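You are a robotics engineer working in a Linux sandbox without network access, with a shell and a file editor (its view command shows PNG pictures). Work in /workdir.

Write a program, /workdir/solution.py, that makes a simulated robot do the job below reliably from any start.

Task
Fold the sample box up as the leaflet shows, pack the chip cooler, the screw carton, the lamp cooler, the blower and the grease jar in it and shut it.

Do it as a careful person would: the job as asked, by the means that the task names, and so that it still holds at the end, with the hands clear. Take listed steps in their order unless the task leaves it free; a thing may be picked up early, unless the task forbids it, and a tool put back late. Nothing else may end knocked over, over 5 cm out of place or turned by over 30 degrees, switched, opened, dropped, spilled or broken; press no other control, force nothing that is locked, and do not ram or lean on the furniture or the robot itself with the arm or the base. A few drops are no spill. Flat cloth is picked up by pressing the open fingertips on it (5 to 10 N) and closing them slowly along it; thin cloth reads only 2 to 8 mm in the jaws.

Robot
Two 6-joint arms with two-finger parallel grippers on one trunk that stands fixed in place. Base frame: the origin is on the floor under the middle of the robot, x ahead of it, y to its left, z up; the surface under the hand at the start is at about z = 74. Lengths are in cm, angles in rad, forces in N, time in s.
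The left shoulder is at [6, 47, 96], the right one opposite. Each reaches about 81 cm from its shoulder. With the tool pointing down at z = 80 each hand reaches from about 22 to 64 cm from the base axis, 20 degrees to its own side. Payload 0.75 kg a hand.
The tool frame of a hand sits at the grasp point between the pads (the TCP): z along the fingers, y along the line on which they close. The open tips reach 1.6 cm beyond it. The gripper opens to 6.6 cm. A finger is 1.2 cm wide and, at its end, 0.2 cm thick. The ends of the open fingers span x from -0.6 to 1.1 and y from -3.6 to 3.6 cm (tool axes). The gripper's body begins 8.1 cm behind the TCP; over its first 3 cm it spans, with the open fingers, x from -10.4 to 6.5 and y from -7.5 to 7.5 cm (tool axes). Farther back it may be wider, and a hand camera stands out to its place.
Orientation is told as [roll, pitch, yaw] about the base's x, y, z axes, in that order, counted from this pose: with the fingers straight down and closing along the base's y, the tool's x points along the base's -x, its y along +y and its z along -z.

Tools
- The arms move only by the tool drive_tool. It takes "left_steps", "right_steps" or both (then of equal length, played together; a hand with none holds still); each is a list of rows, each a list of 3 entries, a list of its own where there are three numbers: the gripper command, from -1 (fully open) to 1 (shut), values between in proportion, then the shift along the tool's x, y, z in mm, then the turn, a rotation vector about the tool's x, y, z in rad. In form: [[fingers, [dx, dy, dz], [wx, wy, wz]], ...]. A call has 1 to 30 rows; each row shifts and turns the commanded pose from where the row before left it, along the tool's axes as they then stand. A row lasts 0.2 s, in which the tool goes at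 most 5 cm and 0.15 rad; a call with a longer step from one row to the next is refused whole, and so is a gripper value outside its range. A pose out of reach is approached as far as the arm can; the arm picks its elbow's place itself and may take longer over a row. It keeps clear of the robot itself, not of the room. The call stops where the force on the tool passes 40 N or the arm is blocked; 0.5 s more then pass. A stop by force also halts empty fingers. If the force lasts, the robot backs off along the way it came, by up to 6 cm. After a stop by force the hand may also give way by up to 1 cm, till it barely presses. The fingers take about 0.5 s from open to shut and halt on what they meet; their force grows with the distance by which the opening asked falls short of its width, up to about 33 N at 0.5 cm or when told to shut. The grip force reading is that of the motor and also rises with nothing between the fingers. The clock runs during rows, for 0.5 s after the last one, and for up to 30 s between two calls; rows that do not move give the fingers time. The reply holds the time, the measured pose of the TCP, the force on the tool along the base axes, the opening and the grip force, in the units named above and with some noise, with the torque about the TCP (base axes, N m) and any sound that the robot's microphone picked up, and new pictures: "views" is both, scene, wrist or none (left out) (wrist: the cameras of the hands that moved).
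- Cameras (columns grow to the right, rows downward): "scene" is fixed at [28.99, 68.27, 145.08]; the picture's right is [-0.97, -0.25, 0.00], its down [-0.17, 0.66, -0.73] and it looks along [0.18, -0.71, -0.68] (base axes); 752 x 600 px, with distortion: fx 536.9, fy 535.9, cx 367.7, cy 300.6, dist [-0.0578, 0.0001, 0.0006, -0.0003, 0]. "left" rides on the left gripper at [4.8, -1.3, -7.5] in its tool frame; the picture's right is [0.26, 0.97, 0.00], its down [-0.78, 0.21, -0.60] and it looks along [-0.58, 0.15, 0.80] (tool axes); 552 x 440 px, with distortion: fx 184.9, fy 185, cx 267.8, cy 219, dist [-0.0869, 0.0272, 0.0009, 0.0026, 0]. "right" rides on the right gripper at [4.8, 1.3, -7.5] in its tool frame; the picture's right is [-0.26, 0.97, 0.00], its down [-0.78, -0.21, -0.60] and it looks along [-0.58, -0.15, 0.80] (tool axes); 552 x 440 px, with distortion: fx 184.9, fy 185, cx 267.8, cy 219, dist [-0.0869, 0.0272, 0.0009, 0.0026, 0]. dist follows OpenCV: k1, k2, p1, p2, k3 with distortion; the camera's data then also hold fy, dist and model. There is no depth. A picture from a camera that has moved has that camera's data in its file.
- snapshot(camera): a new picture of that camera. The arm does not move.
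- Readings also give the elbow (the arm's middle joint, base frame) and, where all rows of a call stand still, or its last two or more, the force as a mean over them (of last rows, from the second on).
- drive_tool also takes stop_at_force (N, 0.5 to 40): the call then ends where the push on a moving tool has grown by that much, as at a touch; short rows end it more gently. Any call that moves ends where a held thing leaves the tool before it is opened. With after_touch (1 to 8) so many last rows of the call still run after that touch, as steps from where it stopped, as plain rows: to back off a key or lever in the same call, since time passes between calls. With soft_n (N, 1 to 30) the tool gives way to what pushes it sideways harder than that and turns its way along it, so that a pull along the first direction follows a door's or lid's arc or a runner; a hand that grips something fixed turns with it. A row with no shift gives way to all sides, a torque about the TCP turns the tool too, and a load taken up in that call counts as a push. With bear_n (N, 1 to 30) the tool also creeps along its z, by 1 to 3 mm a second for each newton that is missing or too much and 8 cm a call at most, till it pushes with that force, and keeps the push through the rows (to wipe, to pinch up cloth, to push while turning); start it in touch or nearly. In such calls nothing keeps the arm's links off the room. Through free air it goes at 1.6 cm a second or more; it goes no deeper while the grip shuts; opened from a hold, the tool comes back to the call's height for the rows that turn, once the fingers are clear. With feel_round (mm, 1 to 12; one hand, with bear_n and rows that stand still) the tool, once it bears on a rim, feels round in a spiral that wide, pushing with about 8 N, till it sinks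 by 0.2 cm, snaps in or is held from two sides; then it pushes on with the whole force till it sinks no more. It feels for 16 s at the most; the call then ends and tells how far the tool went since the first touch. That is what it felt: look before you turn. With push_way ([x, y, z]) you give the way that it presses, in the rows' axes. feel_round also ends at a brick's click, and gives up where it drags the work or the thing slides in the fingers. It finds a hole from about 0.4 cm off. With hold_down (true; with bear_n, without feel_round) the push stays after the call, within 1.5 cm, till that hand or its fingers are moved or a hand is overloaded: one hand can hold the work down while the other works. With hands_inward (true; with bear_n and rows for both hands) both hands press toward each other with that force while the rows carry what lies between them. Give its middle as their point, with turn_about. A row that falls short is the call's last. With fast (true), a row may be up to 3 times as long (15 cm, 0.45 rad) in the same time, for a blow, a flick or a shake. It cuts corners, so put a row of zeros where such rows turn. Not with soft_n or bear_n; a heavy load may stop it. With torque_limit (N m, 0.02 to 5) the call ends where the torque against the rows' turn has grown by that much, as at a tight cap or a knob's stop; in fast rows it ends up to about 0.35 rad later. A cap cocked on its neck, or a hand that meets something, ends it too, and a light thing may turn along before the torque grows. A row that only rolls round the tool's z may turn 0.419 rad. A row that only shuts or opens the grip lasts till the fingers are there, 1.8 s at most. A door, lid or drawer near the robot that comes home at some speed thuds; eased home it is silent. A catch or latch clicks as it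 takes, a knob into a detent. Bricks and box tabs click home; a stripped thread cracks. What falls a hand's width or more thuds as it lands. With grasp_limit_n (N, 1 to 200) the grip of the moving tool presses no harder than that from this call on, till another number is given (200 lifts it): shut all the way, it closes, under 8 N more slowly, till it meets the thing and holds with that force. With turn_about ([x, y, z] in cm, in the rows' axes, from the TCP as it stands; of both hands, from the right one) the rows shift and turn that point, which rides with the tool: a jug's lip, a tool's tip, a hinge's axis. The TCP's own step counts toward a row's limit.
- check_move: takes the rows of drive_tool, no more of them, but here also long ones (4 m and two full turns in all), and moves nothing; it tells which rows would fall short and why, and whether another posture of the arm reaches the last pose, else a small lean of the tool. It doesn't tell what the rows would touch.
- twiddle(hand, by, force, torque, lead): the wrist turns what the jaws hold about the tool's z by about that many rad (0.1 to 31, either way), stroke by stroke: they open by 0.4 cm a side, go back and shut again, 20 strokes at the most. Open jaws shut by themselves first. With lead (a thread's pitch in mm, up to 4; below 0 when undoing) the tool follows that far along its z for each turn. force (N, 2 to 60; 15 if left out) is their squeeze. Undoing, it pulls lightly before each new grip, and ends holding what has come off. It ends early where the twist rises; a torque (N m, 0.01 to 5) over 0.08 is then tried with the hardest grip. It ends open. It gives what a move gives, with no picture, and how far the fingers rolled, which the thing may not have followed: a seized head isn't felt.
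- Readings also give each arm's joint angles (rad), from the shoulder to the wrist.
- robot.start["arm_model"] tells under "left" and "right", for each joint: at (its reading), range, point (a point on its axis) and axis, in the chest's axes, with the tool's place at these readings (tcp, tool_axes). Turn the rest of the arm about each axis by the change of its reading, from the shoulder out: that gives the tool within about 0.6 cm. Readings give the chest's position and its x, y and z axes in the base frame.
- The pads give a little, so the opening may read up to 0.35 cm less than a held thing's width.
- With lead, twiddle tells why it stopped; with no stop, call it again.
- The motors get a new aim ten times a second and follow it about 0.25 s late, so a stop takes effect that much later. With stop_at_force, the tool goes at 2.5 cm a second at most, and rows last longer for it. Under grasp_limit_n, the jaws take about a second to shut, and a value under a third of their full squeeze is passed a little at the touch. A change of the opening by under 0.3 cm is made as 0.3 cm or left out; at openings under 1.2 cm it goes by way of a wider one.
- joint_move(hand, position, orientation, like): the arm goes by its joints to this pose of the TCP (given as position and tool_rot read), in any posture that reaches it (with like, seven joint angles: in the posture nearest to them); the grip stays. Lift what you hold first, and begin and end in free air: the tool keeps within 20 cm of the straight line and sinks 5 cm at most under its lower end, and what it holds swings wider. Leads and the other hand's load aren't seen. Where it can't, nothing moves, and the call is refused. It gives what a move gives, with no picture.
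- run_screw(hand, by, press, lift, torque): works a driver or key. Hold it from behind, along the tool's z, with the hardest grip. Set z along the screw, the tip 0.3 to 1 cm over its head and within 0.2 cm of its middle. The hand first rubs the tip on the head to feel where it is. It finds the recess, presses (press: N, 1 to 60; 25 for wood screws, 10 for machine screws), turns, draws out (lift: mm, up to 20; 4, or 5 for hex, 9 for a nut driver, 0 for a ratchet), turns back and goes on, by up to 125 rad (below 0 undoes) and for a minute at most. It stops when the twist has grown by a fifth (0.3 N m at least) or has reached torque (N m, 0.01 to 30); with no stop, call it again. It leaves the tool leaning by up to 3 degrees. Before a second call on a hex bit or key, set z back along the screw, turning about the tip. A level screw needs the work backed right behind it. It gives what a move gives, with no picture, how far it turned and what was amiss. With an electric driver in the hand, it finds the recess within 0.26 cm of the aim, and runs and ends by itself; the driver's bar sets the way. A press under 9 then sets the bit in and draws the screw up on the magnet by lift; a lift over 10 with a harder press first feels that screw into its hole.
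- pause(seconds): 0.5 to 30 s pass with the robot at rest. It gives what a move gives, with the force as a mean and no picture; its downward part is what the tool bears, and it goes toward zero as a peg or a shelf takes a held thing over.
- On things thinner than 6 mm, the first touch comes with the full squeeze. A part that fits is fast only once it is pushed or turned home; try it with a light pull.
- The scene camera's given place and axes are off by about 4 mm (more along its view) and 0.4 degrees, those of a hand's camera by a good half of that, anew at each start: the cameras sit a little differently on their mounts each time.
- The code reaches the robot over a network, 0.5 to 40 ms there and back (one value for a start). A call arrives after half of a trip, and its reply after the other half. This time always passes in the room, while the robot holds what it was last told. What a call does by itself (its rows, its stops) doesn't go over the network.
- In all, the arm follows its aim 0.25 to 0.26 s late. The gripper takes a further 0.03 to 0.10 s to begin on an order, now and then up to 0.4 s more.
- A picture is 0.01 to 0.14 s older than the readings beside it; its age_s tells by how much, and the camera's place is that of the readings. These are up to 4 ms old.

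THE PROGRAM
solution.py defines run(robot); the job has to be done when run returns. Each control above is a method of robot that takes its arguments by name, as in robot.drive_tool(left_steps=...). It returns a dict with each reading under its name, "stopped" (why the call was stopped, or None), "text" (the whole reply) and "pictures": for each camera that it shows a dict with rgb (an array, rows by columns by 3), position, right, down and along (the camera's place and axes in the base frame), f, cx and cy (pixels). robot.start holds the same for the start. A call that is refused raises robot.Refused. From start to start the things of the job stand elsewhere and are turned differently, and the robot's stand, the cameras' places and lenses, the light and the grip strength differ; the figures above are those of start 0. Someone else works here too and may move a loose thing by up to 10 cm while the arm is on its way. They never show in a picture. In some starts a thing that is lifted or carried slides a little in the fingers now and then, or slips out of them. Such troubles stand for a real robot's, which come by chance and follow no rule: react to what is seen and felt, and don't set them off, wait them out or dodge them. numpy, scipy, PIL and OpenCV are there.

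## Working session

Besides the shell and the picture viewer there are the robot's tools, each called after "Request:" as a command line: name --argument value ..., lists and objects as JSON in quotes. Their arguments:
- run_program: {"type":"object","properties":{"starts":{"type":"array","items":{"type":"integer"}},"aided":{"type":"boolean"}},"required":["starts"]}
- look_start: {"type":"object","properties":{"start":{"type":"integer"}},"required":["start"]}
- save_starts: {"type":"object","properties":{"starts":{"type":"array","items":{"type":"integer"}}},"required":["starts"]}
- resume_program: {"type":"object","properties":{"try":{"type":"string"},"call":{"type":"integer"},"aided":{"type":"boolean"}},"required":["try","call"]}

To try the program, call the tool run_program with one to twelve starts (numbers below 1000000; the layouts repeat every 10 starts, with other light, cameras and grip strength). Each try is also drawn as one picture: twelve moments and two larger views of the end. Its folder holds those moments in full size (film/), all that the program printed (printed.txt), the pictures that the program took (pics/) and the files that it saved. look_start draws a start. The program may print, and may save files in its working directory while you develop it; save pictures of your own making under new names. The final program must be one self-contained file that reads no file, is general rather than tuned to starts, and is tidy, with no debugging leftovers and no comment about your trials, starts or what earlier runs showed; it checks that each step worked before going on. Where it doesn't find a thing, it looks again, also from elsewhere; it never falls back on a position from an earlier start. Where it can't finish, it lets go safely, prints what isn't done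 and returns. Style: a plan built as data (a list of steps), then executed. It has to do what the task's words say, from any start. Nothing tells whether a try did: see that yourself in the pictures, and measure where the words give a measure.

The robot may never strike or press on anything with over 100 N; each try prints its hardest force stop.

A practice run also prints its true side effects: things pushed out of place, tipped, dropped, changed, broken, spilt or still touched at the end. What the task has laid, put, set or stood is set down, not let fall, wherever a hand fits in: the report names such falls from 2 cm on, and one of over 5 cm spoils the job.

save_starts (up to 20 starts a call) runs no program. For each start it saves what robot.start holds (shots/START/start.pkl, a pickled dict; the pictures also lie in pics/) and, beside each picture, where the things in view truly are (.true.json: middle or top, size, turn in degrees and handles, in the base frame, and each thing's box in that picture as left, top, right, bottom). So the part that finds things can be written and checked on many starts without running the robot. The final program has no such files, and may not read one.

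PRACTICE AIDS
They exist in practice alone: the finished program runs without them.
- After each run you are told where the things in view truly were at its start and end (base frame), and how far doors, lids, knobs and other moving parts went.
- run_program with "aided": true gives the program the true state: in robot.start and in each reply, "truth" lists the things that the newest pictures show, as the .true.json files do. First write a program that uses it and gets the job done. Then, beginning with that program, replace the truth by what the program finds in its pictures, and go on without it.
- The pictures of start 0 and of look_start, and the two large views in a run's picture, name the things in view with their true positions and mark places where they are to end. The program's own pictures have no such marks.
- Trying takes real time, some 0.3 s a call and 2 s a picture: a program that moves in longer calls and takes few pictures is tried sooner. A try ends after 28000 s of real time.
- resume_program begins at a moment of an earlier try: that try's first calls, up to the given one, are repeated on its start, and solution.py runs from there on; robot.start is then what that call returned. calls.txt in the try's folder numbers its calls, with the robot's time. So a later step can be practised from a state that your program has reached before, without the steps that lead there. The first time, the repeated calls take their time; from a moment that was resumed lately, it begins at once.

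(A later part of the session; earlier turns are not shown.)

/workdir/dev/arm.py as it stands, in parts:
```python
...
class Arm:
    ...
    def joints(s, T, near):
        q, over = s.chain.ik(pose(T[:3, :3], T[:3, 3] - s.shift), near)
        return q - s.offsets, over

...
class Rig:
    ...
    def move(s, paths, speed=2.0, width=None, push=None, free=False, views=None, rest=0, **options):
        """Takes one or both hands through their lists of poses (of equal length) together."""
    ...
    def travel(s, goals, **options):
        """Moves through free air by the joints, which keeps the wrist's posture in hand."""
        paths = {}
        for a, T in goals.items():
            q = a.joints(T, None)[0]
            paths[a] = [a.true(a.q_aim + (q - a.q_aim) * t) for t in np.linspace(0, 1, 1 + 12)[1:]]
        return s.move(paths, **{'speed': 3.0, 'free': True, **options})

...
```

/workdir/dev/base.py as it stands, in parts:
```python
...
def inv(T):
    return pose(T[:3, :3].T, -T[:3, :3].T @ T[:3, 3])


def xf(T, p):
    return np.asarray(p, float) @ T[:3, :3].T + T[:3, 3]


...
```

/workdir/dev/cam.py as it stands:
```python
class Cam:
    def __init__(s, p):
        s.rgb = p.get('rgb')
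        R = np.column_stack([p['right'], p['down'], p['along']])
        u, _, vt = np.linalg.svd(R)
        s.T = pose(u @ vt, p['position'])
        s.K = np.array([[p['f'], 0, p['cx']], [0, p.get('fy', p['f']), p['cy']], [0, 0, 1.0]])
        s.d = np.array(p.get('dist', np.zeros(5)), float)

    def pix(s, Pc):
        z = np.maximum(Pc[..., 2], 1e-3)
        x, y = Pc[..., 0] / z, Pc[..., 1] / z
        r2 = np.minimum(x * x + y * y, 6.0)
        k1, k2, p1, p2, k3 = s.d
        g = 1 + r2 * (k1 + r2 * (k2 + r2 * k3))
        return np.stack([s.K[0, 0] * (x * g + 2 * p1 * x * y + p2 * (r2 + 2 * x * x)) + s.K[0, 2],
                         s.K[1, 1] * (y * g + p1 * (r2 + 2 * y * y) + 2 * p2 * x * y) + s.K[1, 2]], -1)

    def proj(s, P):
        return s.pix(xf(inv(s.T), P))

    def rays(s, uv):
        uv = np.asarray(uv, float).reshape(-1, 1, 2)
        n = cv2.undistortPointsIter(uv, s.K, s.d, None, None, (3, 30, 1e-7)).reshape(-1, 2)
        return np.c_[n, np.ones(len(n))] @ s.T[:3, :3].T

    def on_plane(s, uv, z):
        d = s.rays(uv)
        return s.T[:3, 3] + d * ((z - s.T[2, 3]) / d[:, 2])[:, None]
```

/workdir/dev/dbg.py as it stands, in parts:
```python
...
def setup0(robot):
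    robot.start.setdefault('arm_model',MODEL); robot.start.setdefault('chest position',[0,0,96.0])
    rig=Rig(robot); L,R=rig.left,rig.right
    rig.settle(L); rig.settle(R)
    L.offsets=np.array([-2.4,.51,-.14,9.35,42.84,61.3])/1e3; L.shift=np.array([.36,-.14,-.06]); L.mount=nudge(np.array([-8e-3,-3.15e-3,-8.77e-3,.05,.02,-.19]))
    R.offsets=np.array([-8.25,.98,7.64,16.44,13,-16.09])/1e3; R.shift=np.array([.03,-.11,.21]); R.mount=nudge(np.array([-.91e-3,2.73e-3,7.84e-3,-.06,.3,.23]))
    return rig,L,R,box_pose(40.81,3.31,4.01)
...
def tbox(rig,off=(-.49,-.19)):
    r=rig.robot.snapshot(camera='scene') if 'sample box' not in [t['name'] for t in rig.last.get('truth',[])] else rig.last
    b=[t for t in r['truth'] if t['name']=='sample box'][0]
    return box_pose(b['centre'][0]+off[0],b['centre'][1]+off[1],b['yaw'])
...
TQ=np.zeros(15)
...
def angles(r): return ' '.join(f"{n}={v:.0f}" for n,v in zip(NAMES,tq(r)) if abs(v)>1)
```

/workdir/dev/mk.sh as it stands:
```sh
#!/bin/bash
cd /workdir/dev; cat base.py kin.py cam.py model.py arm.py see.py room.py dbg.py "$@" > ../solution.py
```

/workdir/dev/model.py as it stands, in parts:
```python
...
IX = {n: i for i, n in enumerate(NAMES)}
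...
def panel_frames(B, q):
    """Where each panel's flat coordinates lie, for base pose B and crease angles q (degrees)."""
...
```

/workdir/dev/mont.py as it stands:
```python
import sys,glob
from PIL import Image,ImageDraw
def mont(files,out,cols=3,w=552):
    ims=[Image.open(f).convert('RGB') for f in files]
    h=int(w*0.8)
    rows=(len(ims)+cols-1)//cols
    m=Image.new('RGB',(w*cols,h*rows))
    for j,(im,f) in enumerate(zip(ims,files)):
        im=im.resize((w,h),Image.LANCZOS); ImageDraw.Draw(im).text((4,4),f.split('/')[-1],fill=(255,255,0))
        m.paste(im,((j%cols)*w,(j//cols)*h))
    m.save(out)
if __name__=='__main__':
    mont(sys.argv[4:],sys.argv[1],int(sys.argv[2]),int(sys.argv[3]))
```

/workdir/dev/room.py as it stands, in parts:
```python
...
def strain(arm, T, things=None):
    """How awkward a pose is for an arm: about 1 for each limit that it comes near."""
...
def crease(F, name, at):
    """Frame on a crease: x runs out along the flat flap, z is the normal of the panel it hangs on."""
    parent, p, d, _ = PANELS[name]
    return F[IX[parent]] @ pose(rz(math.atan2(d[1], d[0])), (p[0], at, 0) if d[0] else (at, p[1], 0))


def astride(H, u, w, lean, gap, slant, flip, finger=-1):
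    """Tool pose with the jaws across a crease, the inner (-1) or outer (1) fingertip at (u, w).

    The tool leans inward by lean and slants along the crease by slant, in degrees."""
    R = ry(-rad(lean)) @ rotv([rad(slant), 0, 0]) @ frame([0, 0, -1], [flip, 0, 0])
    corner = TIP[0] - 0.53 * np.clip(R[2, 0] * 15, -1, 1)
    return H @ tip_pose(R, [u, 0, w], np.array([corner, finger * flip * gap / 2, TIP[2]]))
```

```bash
cd /workdir; for r in 017 018 019 020; do echo == $r; grep -n "def run" -A30 runs/${r}_start0/solution.py | tail -n +4 | cut -c1-170| head -22; cut -c1-110 runs/${r}_start0/printed.txt | head -50; done 2>/dev/null | tail -130
```

```text
away t=46.4 r:err[ 0.17  0.02 -0.11] F[12.  6.  2.] w6.6  box[41.2, 3.7, 74.2] yaw4.0 tilt0   
== 018
690-    def at(t,z): 
691-        Bt=box_pose(*(p0+(p1-p0)*t)); return {L:poke(L,xf(Bt,[0,22,z]),5),R:poke(R,xf(Bt,[-2,-16.5,z]),20)}
692-    rig.travel(at(0,8),width=0); rig.move(at(0,1.2),free=True); rig.move(at(0,.14),speed=.5); rep(rig,'touch')
693-    rig.move(at(0,.1),push={L:[0,0,-7],R:[0,0,-7]}); rep(rig,'press')
694-    for t in (.25,.5,.75,1):
695-        rig.move(at(t,.1),speed=1,views='scene' if t==1 else None); rep(rig,f'drag{t}')
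696-    up(rig,(L,R)); park(rig,R); B=tbox(rig); F=panel_frames(B,np.zeros(15)); a=L
697-    def rp(t): rep(rig,t,a); print('    ',tips(a,H),rig.last[a.hand+'_grip_force'])
698-    H=crease(F,'far',6); G=lambda u,w,phi,gap:astride(H,u,w,phi,gap,0,1)
699-    rig.travel({a:G(-.9,8,-2.5,6.6)},width=OPEN)
700-    rig.move({a:G(-.9,1.2,-2.5,6.6)},free=True); rig.move({a:G(-.9,.14,-2.5,6.6)},speed=.4); rp('touch')
701-    rig.move({a:G(-.9,.1,-2.5,6.6)},push={a:[0,0,-15]}); rp('press')
702-    rig.move({a:G(-.9,.1,-2.5,5.8)},width=5.8); rp('w')
703-    for phi in (5,15,25,35,45):
704-        rig.move({a:G(-.8,0.1,phi,5.8)},width=0,speed=.8,grasp_limit_n=8,views='both' if phi==45 else None); rp(f'phi{phi}')
705-        if a.gap<4.5: break
706-    rig.move({a:G(-.8,0.1,45,6.6)},width=6.6); rp('open')
707-    rig.move({a:[G(-1.2,1,20,6.6),G(-1.2,1,-2,6.6)]},push={a:[0,0,0]},views='both'); rp('back')
708-    save()
touch t=6.8 l:err[-0.07  0.1   0.02] F[ 2. -0.  8.] w0.0 r:err[-0.03 -0.01  0.19] F[ 0. -2.  8.] w0.0  box[41.
press t=7.5 l:err[-0.06  0.09  0.03] F[ 6. -5. 18.] w0.0 r:err[-0.03 -0.01  0.19] F[ 1.  0. 13.] w0.0  box[41.
drag0.25 t=8.9 l:err[-0.32 -0.31  0.06] F[10. -9. -2.] w0.0 r:err[ 0.55 -1.09  0.23] F[ -8. -18.  18.] w0.0  b
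drag0.5 t=10.2 l:err[-0.4  -0.29  0.05] F[ 8. -7. -2.] w0.0 r:err[ 0.78 -1.17  0.21] F[ -6. -19.  17.] w0.0  b
drag0.75 t=11.5 l:err[-0.21 -0.41  0.04] F[ 9. -7.  0.] w0.0 r:err[ 0.83 -1.14  0.23] F[ -6. -18.  16.] w0.0  
drag1 t=12.8 l:err[-0.25 -0.41  0.04] F[10. -7.  0.] w0.0 r:err[ 0.8  -1.17  0.24] F[ -6. -19.  15.] w0.0  box
touch t=26.0 l:err[-0.24  0.08 -0.01] F[-5.  4. 10.] w6.52  box[41.4, 6.7, 74.2] yaw3.0 tilt0   
     [-1.1  -0.44  0.15] [ 5.41 -0.43 -0.18] 0.0
press t=26.7 l:err[-0.25  0.04 -0.04] F[-17.  11.  22.] w6.52  box[41.4, 6.7, 74.2] yaw3.0 tilt0   
     [-1.11 -0.46  0.07] [ 5.4  -0.48 -0.24] 0.0
w t=27.9 l:err[0.06 0.12 0.02] F[ 25. -16.   6.] w6.0  box[41.3, 6.7, 74.1] yaw3.0 tilt0   
     [-0.93  0.63  0.12] [ 5.07  0.63 -0.12] 4.6
phi5 t=29.9 l:err[-0.69  0.14 -0.07] F[ 15. -10.  10.] w4.48  box[41.2, 6.7, 74.1] yaw4.0 tilt0   
     [-0.87  0.68  0.14] [3.6  0.71 0.42] 0.9
open t=31.8 l:err[-0.75  0.42  0.  ] F[ 5. -4. 12.] w6.44  box[41.0, 6.7, 74.1] yaw4.0 tilt0   
     [-1.73  0.67  0.19] [3.07 1.29 4.44] 0.0
back t=33.9 l:err[-0.07  0.09 -0.18] F[-21.  15.   3.] w6.6  box[41.0, 6.7, 74.2] yaw4.0 tilt0   
     [-1.26 -0.42  0.81] [ 5.33 -0.44  0.6 ] 0.1
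== 019
690-        T=inv(H)@a.now; i,o=[xf(T,[.38,s*flip*a.gap/2,1.6]) for s in(-1,1)]
691-        print(f"{t:7s} in{np.round(i,2)} out{np.round(o,2)} gap{a.gap} g{rig.last[a.hand+'_grip_force']} F{np.round(a.force)}",truth(rig.last)[30:],rig.last['stopped'
692-    for name,at,Lf,flip,lim in (('far_wing',23,4.32,1,None),('tuck',0,4.3,1,6)):
693-        F=panel_frames(tbox(rig),np.zeros(15))
694-        H=crease(F,name,at); G=lambda u,w,phi,gap:astride(H,u,w,phi,gap,0,flip)
695-        rig.travel({a:G(-1.4,8,-2.5,6.3)},width=6.3)
696-        rig.move({a:G(-1.4,1.2,-2.5,6.3)},free=True); rig.move({a:G(-1.4,.14,-2.5,6.3)},speed=.4,views='wrist'); rp('touch')
697-        rig.move({a:G(-1.4,.1,-2.5,6.3)},push={a:[0,0,-15]}); rp('press')
698-        rig.move({a:G(-1.4,.1,-2.5,5.8)},width=5.8); rp('w')
699-        rig.move({a:G(-1.4,.1,-2.5,5.5)},width=5.5,views='wrist'); rp('w')
700-        for phi in (0,2,5,10,15,20,25,30,35,40,45):
701-            if lim: rig.move({a:G(-1.4,0.1,phi,5.6)},width=0,speed=.8,grasp_limit_n=lim)
702-            else:
703-                w=5.5 if phi<20 else 5.2; rig.move({a:G(-1.4,0.1,phi,w)},width=w,speed=.8)
704-            rp(f'phi{phi}')
705-            if a.gap<4.5: break
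706-        rig.move({a:G(-1.4,0.1,phi,6.6)},width=6.6,grasp_limit_n=200,views='both'); rp('open')
707-        rig.move({a:[G(-1.4,1,phi/2,6.6),G(-1.4,8,0,6.6)]},push={a:[0,0,0]},views='both'); rp('back')
708-    save()
touch   in[-1.55  0.03  0.13] out[ 4.72  0.02 -0.18] gap6.28 g0.1 F[-3.  0.  7.] lt0  
press   in[-1.49  0.02  0.05] out[ 4.75  0.01 -0.24] gap6.24 g0.1 F[ 4. -3. 21.] lt0  
w       in[-1.56  0.08  0.09] out[ 4.31  0.09 -0.17] gap5.88 g0.8 F[15. -5.  5.] lt0  
w       in[-1.49  0.11  0.09] out[ 4.15  0.12 -0.15] gap5.64 g5.8 F[20. -7.  4.] lt0  
phi0    in[-1.55  0.13  0.1 ] out[4.09 0.15 0.08] gap5.64 g5.0 F[19. -7.  4.] lt0 right_lid_wing=3 
phi2    in[-1.58  0.14  0.12] out[4.06 0.17 0.29] gap5.64 g4.7 F[19. -6.  4.] lt0 right_lid_wing=6 
phi5    in[-1.63  0.17  0.11] out[3.95 0.21 0.53] gap5.6 g4.1 F[19. -6.  4.] lt0 right_lid_wing=9 
phi10   in[-1.73  0.19  0.12] out[3.6  0.3  0.96] gap5.4 g0.1 F[16. -6.  6.] lt0  
phi15   in[-1.76  0.17  0.14] out[3.45 0.32 1.4 ] gap5.36 g0.0 F[17. -7.  4.] lt0  
phi20   in[-1.89  0.23  0.14] out[3.18 0.43 1.87] gap5.36 g0.0 F[15. -6.  5.] lt0  
phi25   in[-1.9   0.21  0.16] out[3.   0.42 2.32] gap5.36 g0.0 F[11. -5.  8.] lt0  
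phi30   in[-1.89  0.18  0.19] out[2.8  0.45 2.77] gap5.36 g0.1 F[ 8. -4.  8.] lt0  
phi35   in[-1.9   0.18  0.23] out[2.34 0.45 3.08] gap5.12 g0.0 F[5. 1. 5.] lt0  
phi40   in[-1.93  0.13  0.15] out[2.08 0.44 3.33] gap5.12 g0.1 F[ 2.  4. 22.] lt0  
phi45   in[-1.93  0.11  0.16] out[1.77 0.38 3.62] gap5.08 g0.0 F[ 1.  3. 25.] lt0  
open    in[-2.02  0.14  0.24] out[2.66 0.51 4.58] gap6.4 g0.1 F[1. 3. 7.] lt0  
back    in[-1.43  0.01  7.86] out[5.13 0.01 7.85] gap6.56 g0.0 F[-15.   6.   1.] lt0  
touch   in[-1.43  0.02  0.14] out[ 4.84  0.03 -0.15] gap6.28 g0.0 F[ 0. -2.  8.] lt0  
press   in[-1.42  0.01  0.08] out[ 4.85  0.02 -0.21] gap6.28 g0.0 F[ 4. -3. 21.] lt0  
w       in[-1.34  0.04  0.08] out[ 4.41  0.04 -0.17] gap5.76 g0.3 F[-8.  4. 18.] lt0  
w       in[-1.36  0.04  0.08] out[ 4.39  0.04 -0.17] gap5.76 g9.1 F[-7.  6. 20.] lt0  
phi0    in[-1.33  0.04  0.07] out[4.39 0.05 0.07] gap5.72 g8.1 F[-7.  4. 16.] lt0 lid_flap=4 
phi2    in[-1.36  0.04  0.08] out[4.35 0.05 0.26] gap5.72 g7.8 F[-7.  5. 18.] lt0 lid_flap=6 
phi5    in[-1.36  0.03  0.07] out[4.31 0.04 0.53] gap5.68 g7.0 F[-7.  7. 19.] lt0 lid_flap=10 
phi10   in[-1.38  0.02  0.11] out[4.22 0.04 1.05] gap5.68 g6.1 F[-8.  9. 20.] lt0 lid_flap=16 
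phi15   in[-1.29  0.08  0.11] out[2.64 0.18 1.06] gap4.04 g0.0 F[-5.  3. 15.] lt0 lid_flap=2 
open    in[-1.    0.09  0.29] out[4.64 0.21 1.8 ] gap5.84 g0.1 F[-9.  5.  2.] lt0 lid_flap=2 stopped in row 1 
back    in[-1.67 -0.18  8.35] out[ 4.93 -0.18  8.3 ] gap6.6 g0.0 F[ 8. -4. -5.] lt0 lid_flap=2 
== 020
698-        T=inv(H)@a.now; i,o=[xf(T,[.38,s*flip*a.gap/2,1.6])[::2] for s in(-1,1)]
699-        print(f"{t:6s} {np.round(i,2)} {np.round(o,2)} gap{a.gap} g{rig.last[a.hand+'_grip_force']} F{np.round(a.force)}",angles(rig.last),rig.last['stopped'] or '')
700-    for name,at,Lf,flip in (('tuck',0,4.3,1),):
701-        F=panel_frames(tbox(rig),np.zeros(15))
702-        H=crease(F,name,at); G=lambda u,w,phi,gap:astride(H,u,w,phi,gap,0,flip)
703-        rig.travel({a:G(-1.8,8,-2.5,6.6)},width=6.6)
704-        for phis in ((5,15,25,30),(10,20,30,40,45),(10,20,30,40)):
705-            th=rad(tq(rig.last)[IX[name]]); e=Lf*math.cos(th)+.14*math.sin(th); u=max(e+.45-6.6,-2.5); w=e-u
706-            rig.move({a:G(u,1.,-2.5,6.6)},free=True); rig.move({a:G(u,.14,-2.5,6.6)},speed=.4,views='wrist'); rp('touch')
707-            rig.move({a:G(u,.1,-2.5,6.6)},push={a:[0,0,-18]})
708-            rig.move({a:G(u,.1,-2.5,w)},width=0,grasp_limit_n=11,rest=3); rp('w')
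709-            for phi in phis:
710-                rig.move({a:G(u,0.1,phi,a.gap)},speed=.8,views='both' if phi==phis[-1] else None); rp(f'phi{phi}')
711-                if a.gap<2: break
712-            rig.move({a:G(u,0.3,phi,a.gap)},push={a:[0,0,0]})
713-            rig.move({a:G(u,0.6,phi,6.6)},width=6.6); rp('open')
714-            rig.move({a:[G(u,1,phi/2,6.6),G(u,1.5,0,6.6)]},views='both'); rp('back')
715-    rig.take(robot.pause(seconds=20)); rp('pause')
716-    save()
touch  [-1.85  0.12] [ 4.74 -0.17] gap6.6 g0.1 F[ 2. -2.  5.]  
w      [-1.83  0.04] [ 4.32 -0.2 ] gap6.16 g9.2 F[-2.  2. 20.]  
phi5   [-1.85  0.07] [4.25 0.58] gap6.12 g8.6 F[-7.  5. 20.] tuck=11 
phi15  [-1.64  0.12] [2.18 1.01] gap3.92 g0.3 F[-2. -1. 16.]  
phi25  [-1.5   0.13] [0.13 0.79] gap1.76 g0.1 F[-2.  7. 19.]  
open   [-1.88  0.5 ] [4.07 3.27] gap6.56 g0.0 F[10. -7. -8.]  
back   [-1.92  1.49] [4.64 1.51] gap6.56 g0.0 F[11. -4. -6.]  
touch  [-1.87  0.1 ] [ 4.68 -0.19] gap6.56 g0.1 F[-1. -1.  9.]  
w      [-1.89  0.06] [ 4.38 -0.21] gap6.28 g9.8 F[-2.  2. 20.]  
phi10  [-1.89  0.08] [4.19 1.07] gap6.16 g8.9 F[-9.  8. 21.] tuck=17 
phi20  [-1.81  0.12] [1.88 1.3 ] gap3.88 g0.1 F[-1.  3. 17.] tuck=3 
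phi30  [-1.64  0.16] [-0.64  0.66] gap1.12 g0.2 F[ 2.  4. 16.] tuck=3 
open   [-2.04  0.47] [3.65 3.73] gap6.56 g0.1 F[10. -8. -7.] tuck=3 
back   [-1.91  1.56] [4.65 1.57] gap6.56 g0.2 F[10. -5. -7.] tuck=3 
touch  [-1.9   0.11] [ 4.65 -0.19] gap6.56 g0.0 F[ 3. -1.  5.] tuck=3 
w      [-1.88  0.06] [ 4.48 -0.2 ] gap6.36 g9.0 F[ 1.  2. 20.] tuck=3 
phi10  [-1.88  0.09] [4.28 1.07] gap6.24 g9.6 F[-6.  7. 20.] tuck=21 
phi20  [-1.91  0.12] [3.83 2.01] gap6.04 g9.9 F[-5. 12. 25.] tuck=35 
phi30  [-1.95  0.14] [3.21 2.79] gap5.8 g8.9 F[-4. 17. 29.] tuck=48 
phi40  [-1.96  0.15] [2.44 3.35] gap5.44 g8.5 F[-2. 20. 34.] tuck=62 
open   [-1.76  0.43] [3.25 4.73] gap6.6 g0.0 F[10. -9. -8.] tuck=28 
back   [-1.89  1.51] [4.71 1.56] gap6.6 g0.0 F[12. -5. -7.] tuck=28 
pause  [-1.85  1.69] [4.75 1.67] gap6.6 g0.0 F[ 4. -2. -4.] tuck=28 
```

```bash
cd /workdir/dev; cat > e15.py <<'EOF'
def run(robot):
    rig,L,R,B=setup0(robot); a=L
    def rp(t):
        T=inv(H)@a.now; i,o=[xf(T,[.38,s*flip*a.gap/2,1.6])[::2] for s in(-1,1)]
        print(f"{t:6s} {np.round(i,2)} {np.round(o,2)} gap{a.gap} g{rig.last[a.hand+'_grip_force']} F{np.round(a.force)}",angles(rig.last),(rig.last['stopped'] or '')[:30])
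    for name,at,Lf,u in (('tuck',0,4.3,-1.9),('near_wing',23,4.32,-1.9),('near',4,5.12,-1.1)):
      for S,N,speed in ((11,18,2),(15,22,2),(8,18,2),(15,22,.5)):
        F=panel_frames(tbox(rig),np.zeros(15)); H=crease(F,name,at)
        flip=min((1,-1),key=lambda f:strain(a,astride(H,u,.1,0,6.6,0,f))+.01*abs(a.joints(astride(H,u,.1,0,6.6,0,f),None)[0][5]))
        G=lambda u,w,phi,gap:astride(H,u,w,phi,gap,0,flip)
        rig.travel({a:G(u,3,-2.5,6.6)},width=6.6)
        rig.move({a:G(u,1.,-2.5,6.6)},free=True); rig.move({a:G(u,.14,-2.5,6.6)},speed=.4,views='wrist')
        rig.move({a:G(u,.1,-2.5,6.6)},push={a:[0,0,-N]})
        rig.move({a:G(u,.1,-2.5,Lf-u)},width=0,grasp_limit_n=S,rest=3); rp(f'{name} {S}')
        phi=22
        rig.move({a:G(u,0.1,phi,a.gap-.1)},speed=speed); rp('phi')
        rig.move({a:G(u,0.3,phi,a.gap)},push={a:[0,0,0]})
        rig.move({a:G(u,0.5,phi,6.6)},width=6.6); rig.move({a:[G(u,1.,0,6.6),G(u,8.,0,6.6)]},rest=2); print('rest',angles(rig.last))
        if TQ[IX[name]]>1.5: break
EOF
./mk.sh e15.py
```

```text
(no output)
```

Request:
run_program --starts '[0]' --aided true

```text
start 0: the program ran to its end; ended at 72 s after 47 calls; force stops 0; side effects: none; picture: runs/024_start0/film.png
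truly, at the start (base frame, cm): sample box middle [41.3, 3.5, 74.1], turned 4.0 degrees; chip cooler middle [34.8, -24.4, 75.2], turned -83.0 degrees; sample box inside top [41.3, 3.7, 74.3], turned 4.0 degrees; screw carton middle [39.9, -33.1, 75.1], turned -101.0 degrees; lamp cooler middle [47.6, -24.3, 75.2], turned -84.0 degrees; blower middle [55.8, -20.5, 75.0], turned -103.0 degrees; grease jar middle [53.2, -37.1, 75.4], turned -64.0 degrees; sample box left side middle [28.6, 2.6, 74.1], turned to 0.0 degrees (shut 90.0, open 0.0); sample box front wall middle [42.1, -7.7, 74.1], turned to -0.0 degrees (shut 90.0, open 0.0); sample box left front ear middle [29.4, -8.6, 74.1], turned to -0.0 degrees (shut 90.0, open 0.0); sample box back wall middle [40.6, 14.7, 74.1], turned to -0.0 degrees (shut 90.0, open 0.0); sample box left back ear middle [27.9, 13.8, 74.1], turned to 0.0 degrees (shut 90.0, open 0.0); sample box wall top middle [42.3, -10.6, 74.1], turned to -0.0 degrees (shut 90.0, open 0.0); sample box inner wall middle [42.5, -13.4, 74.1], turned to -0.0 degrees (shut 90.0, open 0.0); sample box right side middle [54.0, 4.4, 74.1], turned to 0.0 degrees (shut 90.0, open 0.0); sample box right front ear middle [54.8, -6.9, 74.1], turned to -0.0 degrees (shut 90.0, open 0.0)
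truly, at the end (base frame, cm): sample box middle [41.7, 3.5, 74.1], turned 4.0 degrees; chip cooler middle [34.8, -24.4, 75.2], turned -83.0 degrees; sample box inside top [41.7, 3.7, 74.3], turned 4.0 degrees; screw carton middle [39.9, -33.1, 75.1], turned -101.0 degrees; lamp cooler middle [47.6, -24.3, 75.2], turned -84.0 degrees; blower middle [55.8, -20.5, 75.0], turned -103.0 degrees; grease jar middle [53.2, -37.1, 75.4], turned -64.0 degrees; sample box left side middle [29.0, 2.7, 74.5], turned to 7.4 degrees (shut 90.0, open 0.0); sample box left back ear middle [28.4, 13.9, 74.5], turned to 0.0 degrees (shut 90.0, open 0.0); sample box left front ear middle [29.7, -8.5, 74.5], turned to 0.0 degrees (shut 90.0, open 0.0); sample box back wall middle [41.0, 14.7, 74.2], turned to 0.0 degrees (shut 90.0, open 0.0); sample box left lid wing middle [28.7, 25.0, 74.2], turned to 2.0 degrees (shut 90.0, open 0.0); sample box front wall middle [42.4, -7.7, 74.2], turned to 0.2 degrees (shut 90.0, open 0.0); sample box wall top middle [42.6, -10.6, 74.2], turned to -0.0 degrees (shut 90.0, open 0.0); sample box lid middle [40.4, 25.4, 74.2], turned to -0.0 degrees (shut 90.0, open 0.0); sample box inner wall middle [42.7, -13.4, 74.2], turned to -0.0 degrees (shut 90.0, open 0.0)
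truly, parts that move: sample box left side turns from 90 (shut) to 0 (open) degrees: 0 at the start, 0 to 26.2 on the way, 7.4 at the end; sample box front wall turns from 90 (shut) to 0 (open) degrees: -0 at the start, -0 to 0.2 on the way, 0.2 at the end; sample box left front ear turns from 90 (shut) to 0 (open) degrees: -0 at the start, -0 to -0 on the way, 0 at the end; sample box back wall turns from 90 (shut) to 0 (open) degrees: -0 at the start, -0 to -0 on the way, 0 at the end; sample box left back ear turns from 90 (shut) to 0 (open) degrees: 0 at the start, 0 to 0 on the way, 0 at the end; sample box wall top turns from 90 (shut) to 0 (open) degrees: -0 at the start, -0 to -0 on the way, -0 at the end; sample box inner wall turns from 90 (shut) to 0 (open) degrees: -0 at the start, -0 to -0 on the way, -0 at the end; sample box right side turns from 90 (shut) to 0 (open) degrees: 0 at the start, 0 to 0 on the way, 0 at the end
tuck 11 [-1.87  0.09] [ 4.37 -0.16] gap6.24 g9.2 F[-1.  1. 16.]  
phi    [-1.93  0.11] [2.44 1.65] gap4.64 g0.1 F[-1.  6. 17.]  
rest 
tuck 15 [-1.74  0.06] [ 4.33 -0.21] gap6.08 g12.3 F[-2.  2. 20.]  
phi    [-1.77  0.13] [2.38 1.55] gap4.4 g0.2 F[-1.  9. 20.] tuck=3 
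rest tuck=3
near_wing 11 [-1.87  0.09] [ 4.2  -0.19] gap6.08 g9.4 F[-4.  2. 19.] tuck=3 
phi    [-1.63  0.16] [1.94 1.45] gap3.8 g0.1 F[-2. -2. 13.] near_wing=2 tuck=3 
rest near_wing=2 tuck=3
near 11 [-1.04  0.12] [ 4.99 -0.16] gap6.04 g9.7 F[-4.  6. 22.] near_wing=2 tuck=3 
phi    [-1.   0.2] [2.64 1.4 ] gap3.84 g0.1 F[-7.  1. 19.] near=2 near_wing=2 tuck=3 
rest near=2 near_wing=2 tuck=3
near 15 [-0.97  0.13] [ 4.94 -0.14] gap5.92 g12.4 F[-0. -0. 24.] near=2 near_wing=2 tuck=3 
phi    [-1.    0.16] [4.48 1.93] gap5.76 g11.5 F[-22.   6.  28.] near=26 near_wing=2 tuck=3 
rest near=7 near_wing=2 tuck=3
```

```bash
cd /workdir/dev; sed -i 's/for S,N,speed in ((11,18,2),(15,22,2),(8,18,2),(15,22,.5)):/for S,N,speed in ((14,22,.2),(14,22,.2)):/; s/phi=22/phi=18/' e15.py; ./mk.sh e15.py
```

```text
(no output)
```

Request:
run_program --starts '[0]' --aided true

```text
start 0: the program ran to its end; ended at 73 s after 38 calls; force stops 0; side effects: none; picture: runs/025_start0/film.png
truly, at the start (base frame, cm): sample box middle [41.3, 3.5, 74.1], turned 4.0 degrees; chip cooler middle [34.8, -24.4, 75.2], turned -83.0 degrees; sample box inside top [41.3, 3.7, 74.3], turned 4.0 degrees; screw carton middle [39.9, -33.1, 75.1], turned -101.0 degrees; lamp cooler middle [47.6, -24.3, 75.2], turned -84.0 degrees; blower middle [55.8, -20.5, 75.0], turned -103.0 degrees; grease jar middle [53.2, -37.1, 75.4], turned -64.0 degrees; sample box left side middle [28.6, 2.6, 74.1], turned to 0.0 degrees (shut 90.0, open 0.0); sample box front wall middle [42.1, -7.7, 74.1], turned to -0.0 degrees (shut 90.0, open 0.0); sample box left front ear middle [29.4, -8.6, 74.1], turned to -0.0 degrees (shut 90.0, open 0.0); sample box back wall middle [40.6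, 14.7, 74.1], turned to -0.0 degrees (shut 90.0, open 0.0); sample box left back ear middle [27.9, 13.8, 74.1], turned to 0.0 degrees (shut 90.0, open 0.0); sample box wall top middle [42.3, -10.6, 74.1], turned to -0.0 degrees (shut 90.0, open 0.0); sample box inner wall middle [42.5, -13.4, 74.1], turned to -0.0 degrees (shut 90.0, open 0.0); sample box right side middle [54.0, 4.4, 74.1], turned to 0.0 degrees (shut 90.0, open 0.0); sample box right front ear middle [54.8, -6.9, 74.1], turned to -0.0 degrees (shut 90.0, open 0.0)
truly, at the end (base frame, cm): sample box middle [41.2, 3.8, 74.2], turned 4.0 degrees; chip cooler middle [34.8, -24.4, 75.2], turned -83.0 degrees; sample box inside top [41.2, 3.9, 74.3], turned 4.0 degrees; screw carton middle [39.9, -33.1, 75.1], turned -101.0 degrees; lamp cooler middle [47.6, -24.3, 75.2], turned -84.0 degrees; blower middle [55.8, -20.5, 75.0], turned -103.0 degrees; grease jar middle [53.2, -37.1, 75.4], turned -64.0 degrees; sample box left side middle [28.5, 2.9, 74.3], turned to 3.3 degrees (shut 90.0, open 0.0); sample box left back ear middle [27.8, 14.1, 74.3], turned to 0.0 degrees (shut 90.0, open 0.0); sample box back wall middle [40.5, 15.0, 74.1], turned to -0.0 degrees (shut 90.0, open 0.0); sample box left front ear middle [29.3, -8.3, 74.3], turned to 0.0 degrees (shut 90.0, open 0.0); sample box left lid wing middle [28.1, 25.2, 74.3], turned to 4.2 degrees (shut 90.0, open 0.0); sample box front wall middle [42.0, -7.4, 74.2], turned to 0.0 degrees (shut 90.0, open 0.0); sample box wall top middle [42.2, -10.3, 74.2], turned to 0.0 degrees (shut 90.0, open 0.0); sample box lid middle [39.7, 25.6, 74.1], turned to -0.0 degrees (shut 90.0, open 0.0); sample box inner wall middle [42.4, -13.1, 74.2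], turned to 0.0 degrees (shut 90.0, open 0.0)
truly, parts that move: sample box left side turns from 90 (shut) to 0 (open) degrees: 0 at the start, 0 to 19.5 on the way, 3.3 at the end; sample box front wall turns from 90 (shut) to 0 (open) degrees: -0 at the start, -0 to -0 on the way, 0 at the end; sample box left front ear turns from 90 (shut) to 0 (open) degrees: -0 at the start, -0 to -0 on the way, 0 at the end; sample box back wall turns from 90 (shut) to 0 (open) degrees: -0 at the start, -0.1 to -0 on the way, -0 at the end; sample box left back ear turns from 90 (shut) to 0 (open) degrees: 0 at the start, 0 to 0 on the way, 0 at the end; sample box wall top turns from 90 (shut) to 0 (open) degrees: -0 at the start, -0 to -0 on the way, 0 at the end; sample box inner wall turns from 90 (shut) to 0 (open) degrees: -0 at the start, -0 to -0 on the way, 0 at the end; sample box right side turns from 90 (shut) to 0 (open) degrees: 0 at the start, 0 to 0 on the way, 0 at the end
tuck 14 [-1.88  0.08] [ 4.36 -0.2 ] gap6.24 g13.0 F[-2.  1. 20.]  
phi    [-1.16  0.12] [0.5  0.57] gap1.72 g1.4 F[-2. -2. 14.]  
rest 
tuck 14 [-1.77  0.06] [ 4.38 -0.21] gap6.16 g12.3 F[-1.  2. 21.]  
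phi    [-1.51  0.13] [1.35 0.89] gap2.96 g0.1 F[-1.  2. 16.] tuck=3 
rest tuck=3
near_wing 14 [-1.93  0.09] [ 4.3  -0.19] gap6.24 g12.5 F[-1. -1. 20.] tuck=3 
phi    [-1.77  0.12] [1.78 1.09] gap3.68 g1.6 F[-0. -0. 15.] near_wing=4 tuck=3 
rest near_wing=4 tuck=3
near 14 [-0.96  0.14] [ 5.04 -0.11] gap6.0 g12.1 F[-4.  9. 24.] near_wing=4 tuck=3 
phi    [-1.03  0.15] [4.65 1.65] gap5.88 g11.9 F[-18.   8.  28.] near=20 near_wing=4 tuck=3 
rest near=3 near_wing=4 tuck=3
```

```bash
cd /workdir; ls pics start0 start0/pics | head -40; ls /tmp/*.png 2>/dev/null | head -30; cat dev/c1.py dev/an11.py
```

```text
pics:

start0:
pics

start0/pics:
000_left.json
000_left.png
000_right.json
000_right.png
000_scene.json
000_scene.png
/tmp/a.png
/tmp/b.png
/tmp/leaf.png
/tmp/m.png
/tmp/m0.png
/tmp/m4.png
/tmp/m8.png
/tmp/tpl.png
def hand_points(w,side):
    P=[]
    for (x0,x1,y0,y1,z0,z1) in [(-2.5,2,-7.5,7.5,-9.5,-7),(4.4,6.3,-1.4*side-.9,-1.4*side+.9,-8.7,-6.9),(-11.5,-7,-2.3,2.3,-12.5,-8.5),(0,1,-w/2-.2,w/2+.2,1.5,1.6),(-2.4,2.4,-w/2-2.2,w/2+2.2,-7,-4.4)]:
        P+=[(x,y,z) for x in (x0,x1) for y in (y0,y1) for z in (z0,z1)]
    return np.array(P)
def run(robot):
    rig=Rig(robot); L,R=rig.left,rig.right
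    rig.settle(L); rig.settle(R)
    b=[t for t in robot.start['truth'] if t['name']=='sample box'][0]
    B=box_pose(*b['centre'][:2],b['yaw'])
    rng=np.random.default_rng(int(b['centre'][0]*10)); out=[]
    park={a:tip_pose(frame(lean(0,0),[0,1,0]),[38,40*a.side,95]) for a in (L,R)}
    rig.travel(park)
    for a in (L,R):
        k=0
        while k<22:
            p=xf(B,[rng.uniform(-14,14),rng.uniform(-8,28) if a is L else rng.uniform(-18,8),rng.uniform(5,12)])
            z=lean(rng.uniform(-180,180),rng.uniform(0,45)); yy=rng.uniform(-180,180)
            T=tip_pose(frame(z,lean(yy,90)),p); q,over=a.joints(T,None)
            H=xf(T,hand_points(6.6,a.side))
            if over>-5 or q[4]<.3 or abs(q[5])>2.7 or abs(q[3])>2.2 or H[:,2].min()<78.5 or H[:,0].max()>62 or H[:,0].min()<23: continue
            ok=True
            for t in np.linspace(0,1,10):
                H=xf(a.true(a.q_aim+(q-a.q_aim)*t),hand_points(6.6,a.side))
                ok&=H[:,2].min()>78 and H[:,0].max()<63 and H[:,0].min()>22
            if not ok: continue
            r=rig.travel({a:T},width=OPEN if k%4 else 2.0,rest=1)
            pic=robot.snapshot(camera=a.hand)['pictures'][a.hand]
            out.append(dict(hand=a.hand,q=a.q.copy(),way=a.way.copy(),read=a.read.copy(),pic=pic,gap=a.gap,force=a.force,stopped=r['stopped'],aim=a.q_aim.copy())); k+=1
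        rig.move({a:pose(a.aim[:3,:3],a.aim[:3,3]+[0,0,5])}); rig.travel({a:park[a]})
    pickle.dump(dict(data=out,box=b,start={k:v for k,v in robot.start.items()},scene=robot.snapshot(camera='scene')['pictures']['scene']),open('cal.pkl','wb'))
for f in ['base','kin','cam','model','arm','see']: exec(open(f+'.py').read())
import pickle,time,json
np.set_printoptions(linewidth=200,suppress=True,precision=2)
for s in range(20):
    st=pickle.load(open(f'../shots/{s}/start.pkl','rb')); b=json.load(open(f'../shots/{s}/pics/000_scene.true.json'))['things'][0]
    t=time.time(); v=View(st['pictures']['scene']); p=find_blank(v); sc=blank_score(v,box_pose(*p),.4); r=sight_blank(v,box_pose(*p),.005)
    print(s,p-[*b['centre'][:2],b['yaw']],round(sc),r is not None,round(time.time()-t,1),end=' | ')
print()
for s in range(3):
    D=pickle.load(open(f'../runs/016_start{s}/cal.pkl','rb')); st=D['start']
    arms={h:Arm(st,h) for h in HANDS}; v=View(D['scene']); place=find_blank(v); S=[(v,*sight_blank(v,box_pose(*place),.005))]; V={h:[] for h in HANDS}
    for d in D['data']:
        a=arms[d['hand']]; a.q,a.read,a.gap=d['q'],d['read'],d['gap']; v=View(d['pic'],a); r=sight_blank(v,box_pose(*place),.1)
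        if r: S.append((v,*r))
        if a.gap>6.5: V[a.hand].append(v)
    print(s,len(S)); ref=None
    for sub in (1,3,5):
        Fg=[(V[h][0],sight_fingers(V[h][::sub])) for h in HANDS]
        t=time.time(); p=calibrate(list(arms.values()),S[:1]+S[1::sub],Fg,place); B=box_pose(*p)
        E=np.array([unnudge(inv(B@C)@v.arm.true(v.q)@v.seat@v.arm.mount) for v,C,w in S[1:]])
        tips=np.array([xf(inv(B)@v.arm.true(v.q),TIP) for v,C,w in S[1:]]); ref=tips if ref is None else ref
        print('  ',sub,p,D['box']['centre'],'rms',np.degrees(E[:,:3].std(0)),E[:,3:].std(0),'tip max',abs(tips-ref).max(0),round(time.time()-t,1))
        if sub==1:
            for a in arms.values(): print('     ',a.offsets*1000,a.shift,unnudge(a.mount)*[1e3,1e3,1e3,1,1,1],len(Fg[0][1][0]))
```

View /tmp/leaf.png

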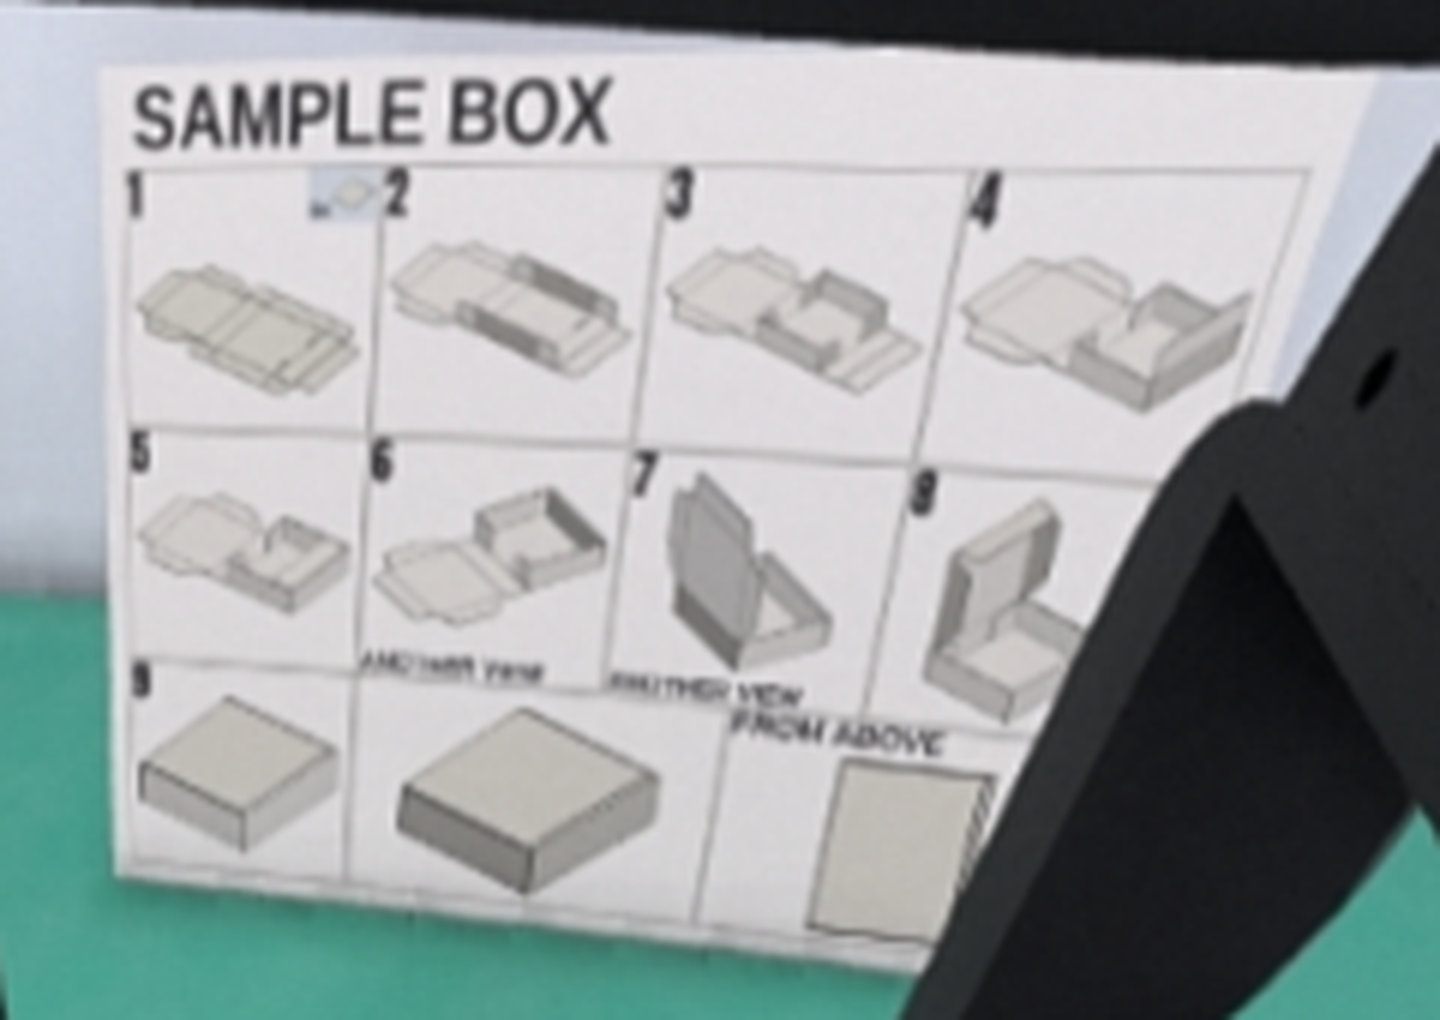

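```bash
cd /workdir; python3 dev/mont.py /tmp/m.png 2 760 runs/022_start0/pics/126_left.png runs/022_start0/pics/136_left.png runs/022_start0/pics/114_left.png runs/022_start0/pics/126_scene.png
```

```text
(no output)
```

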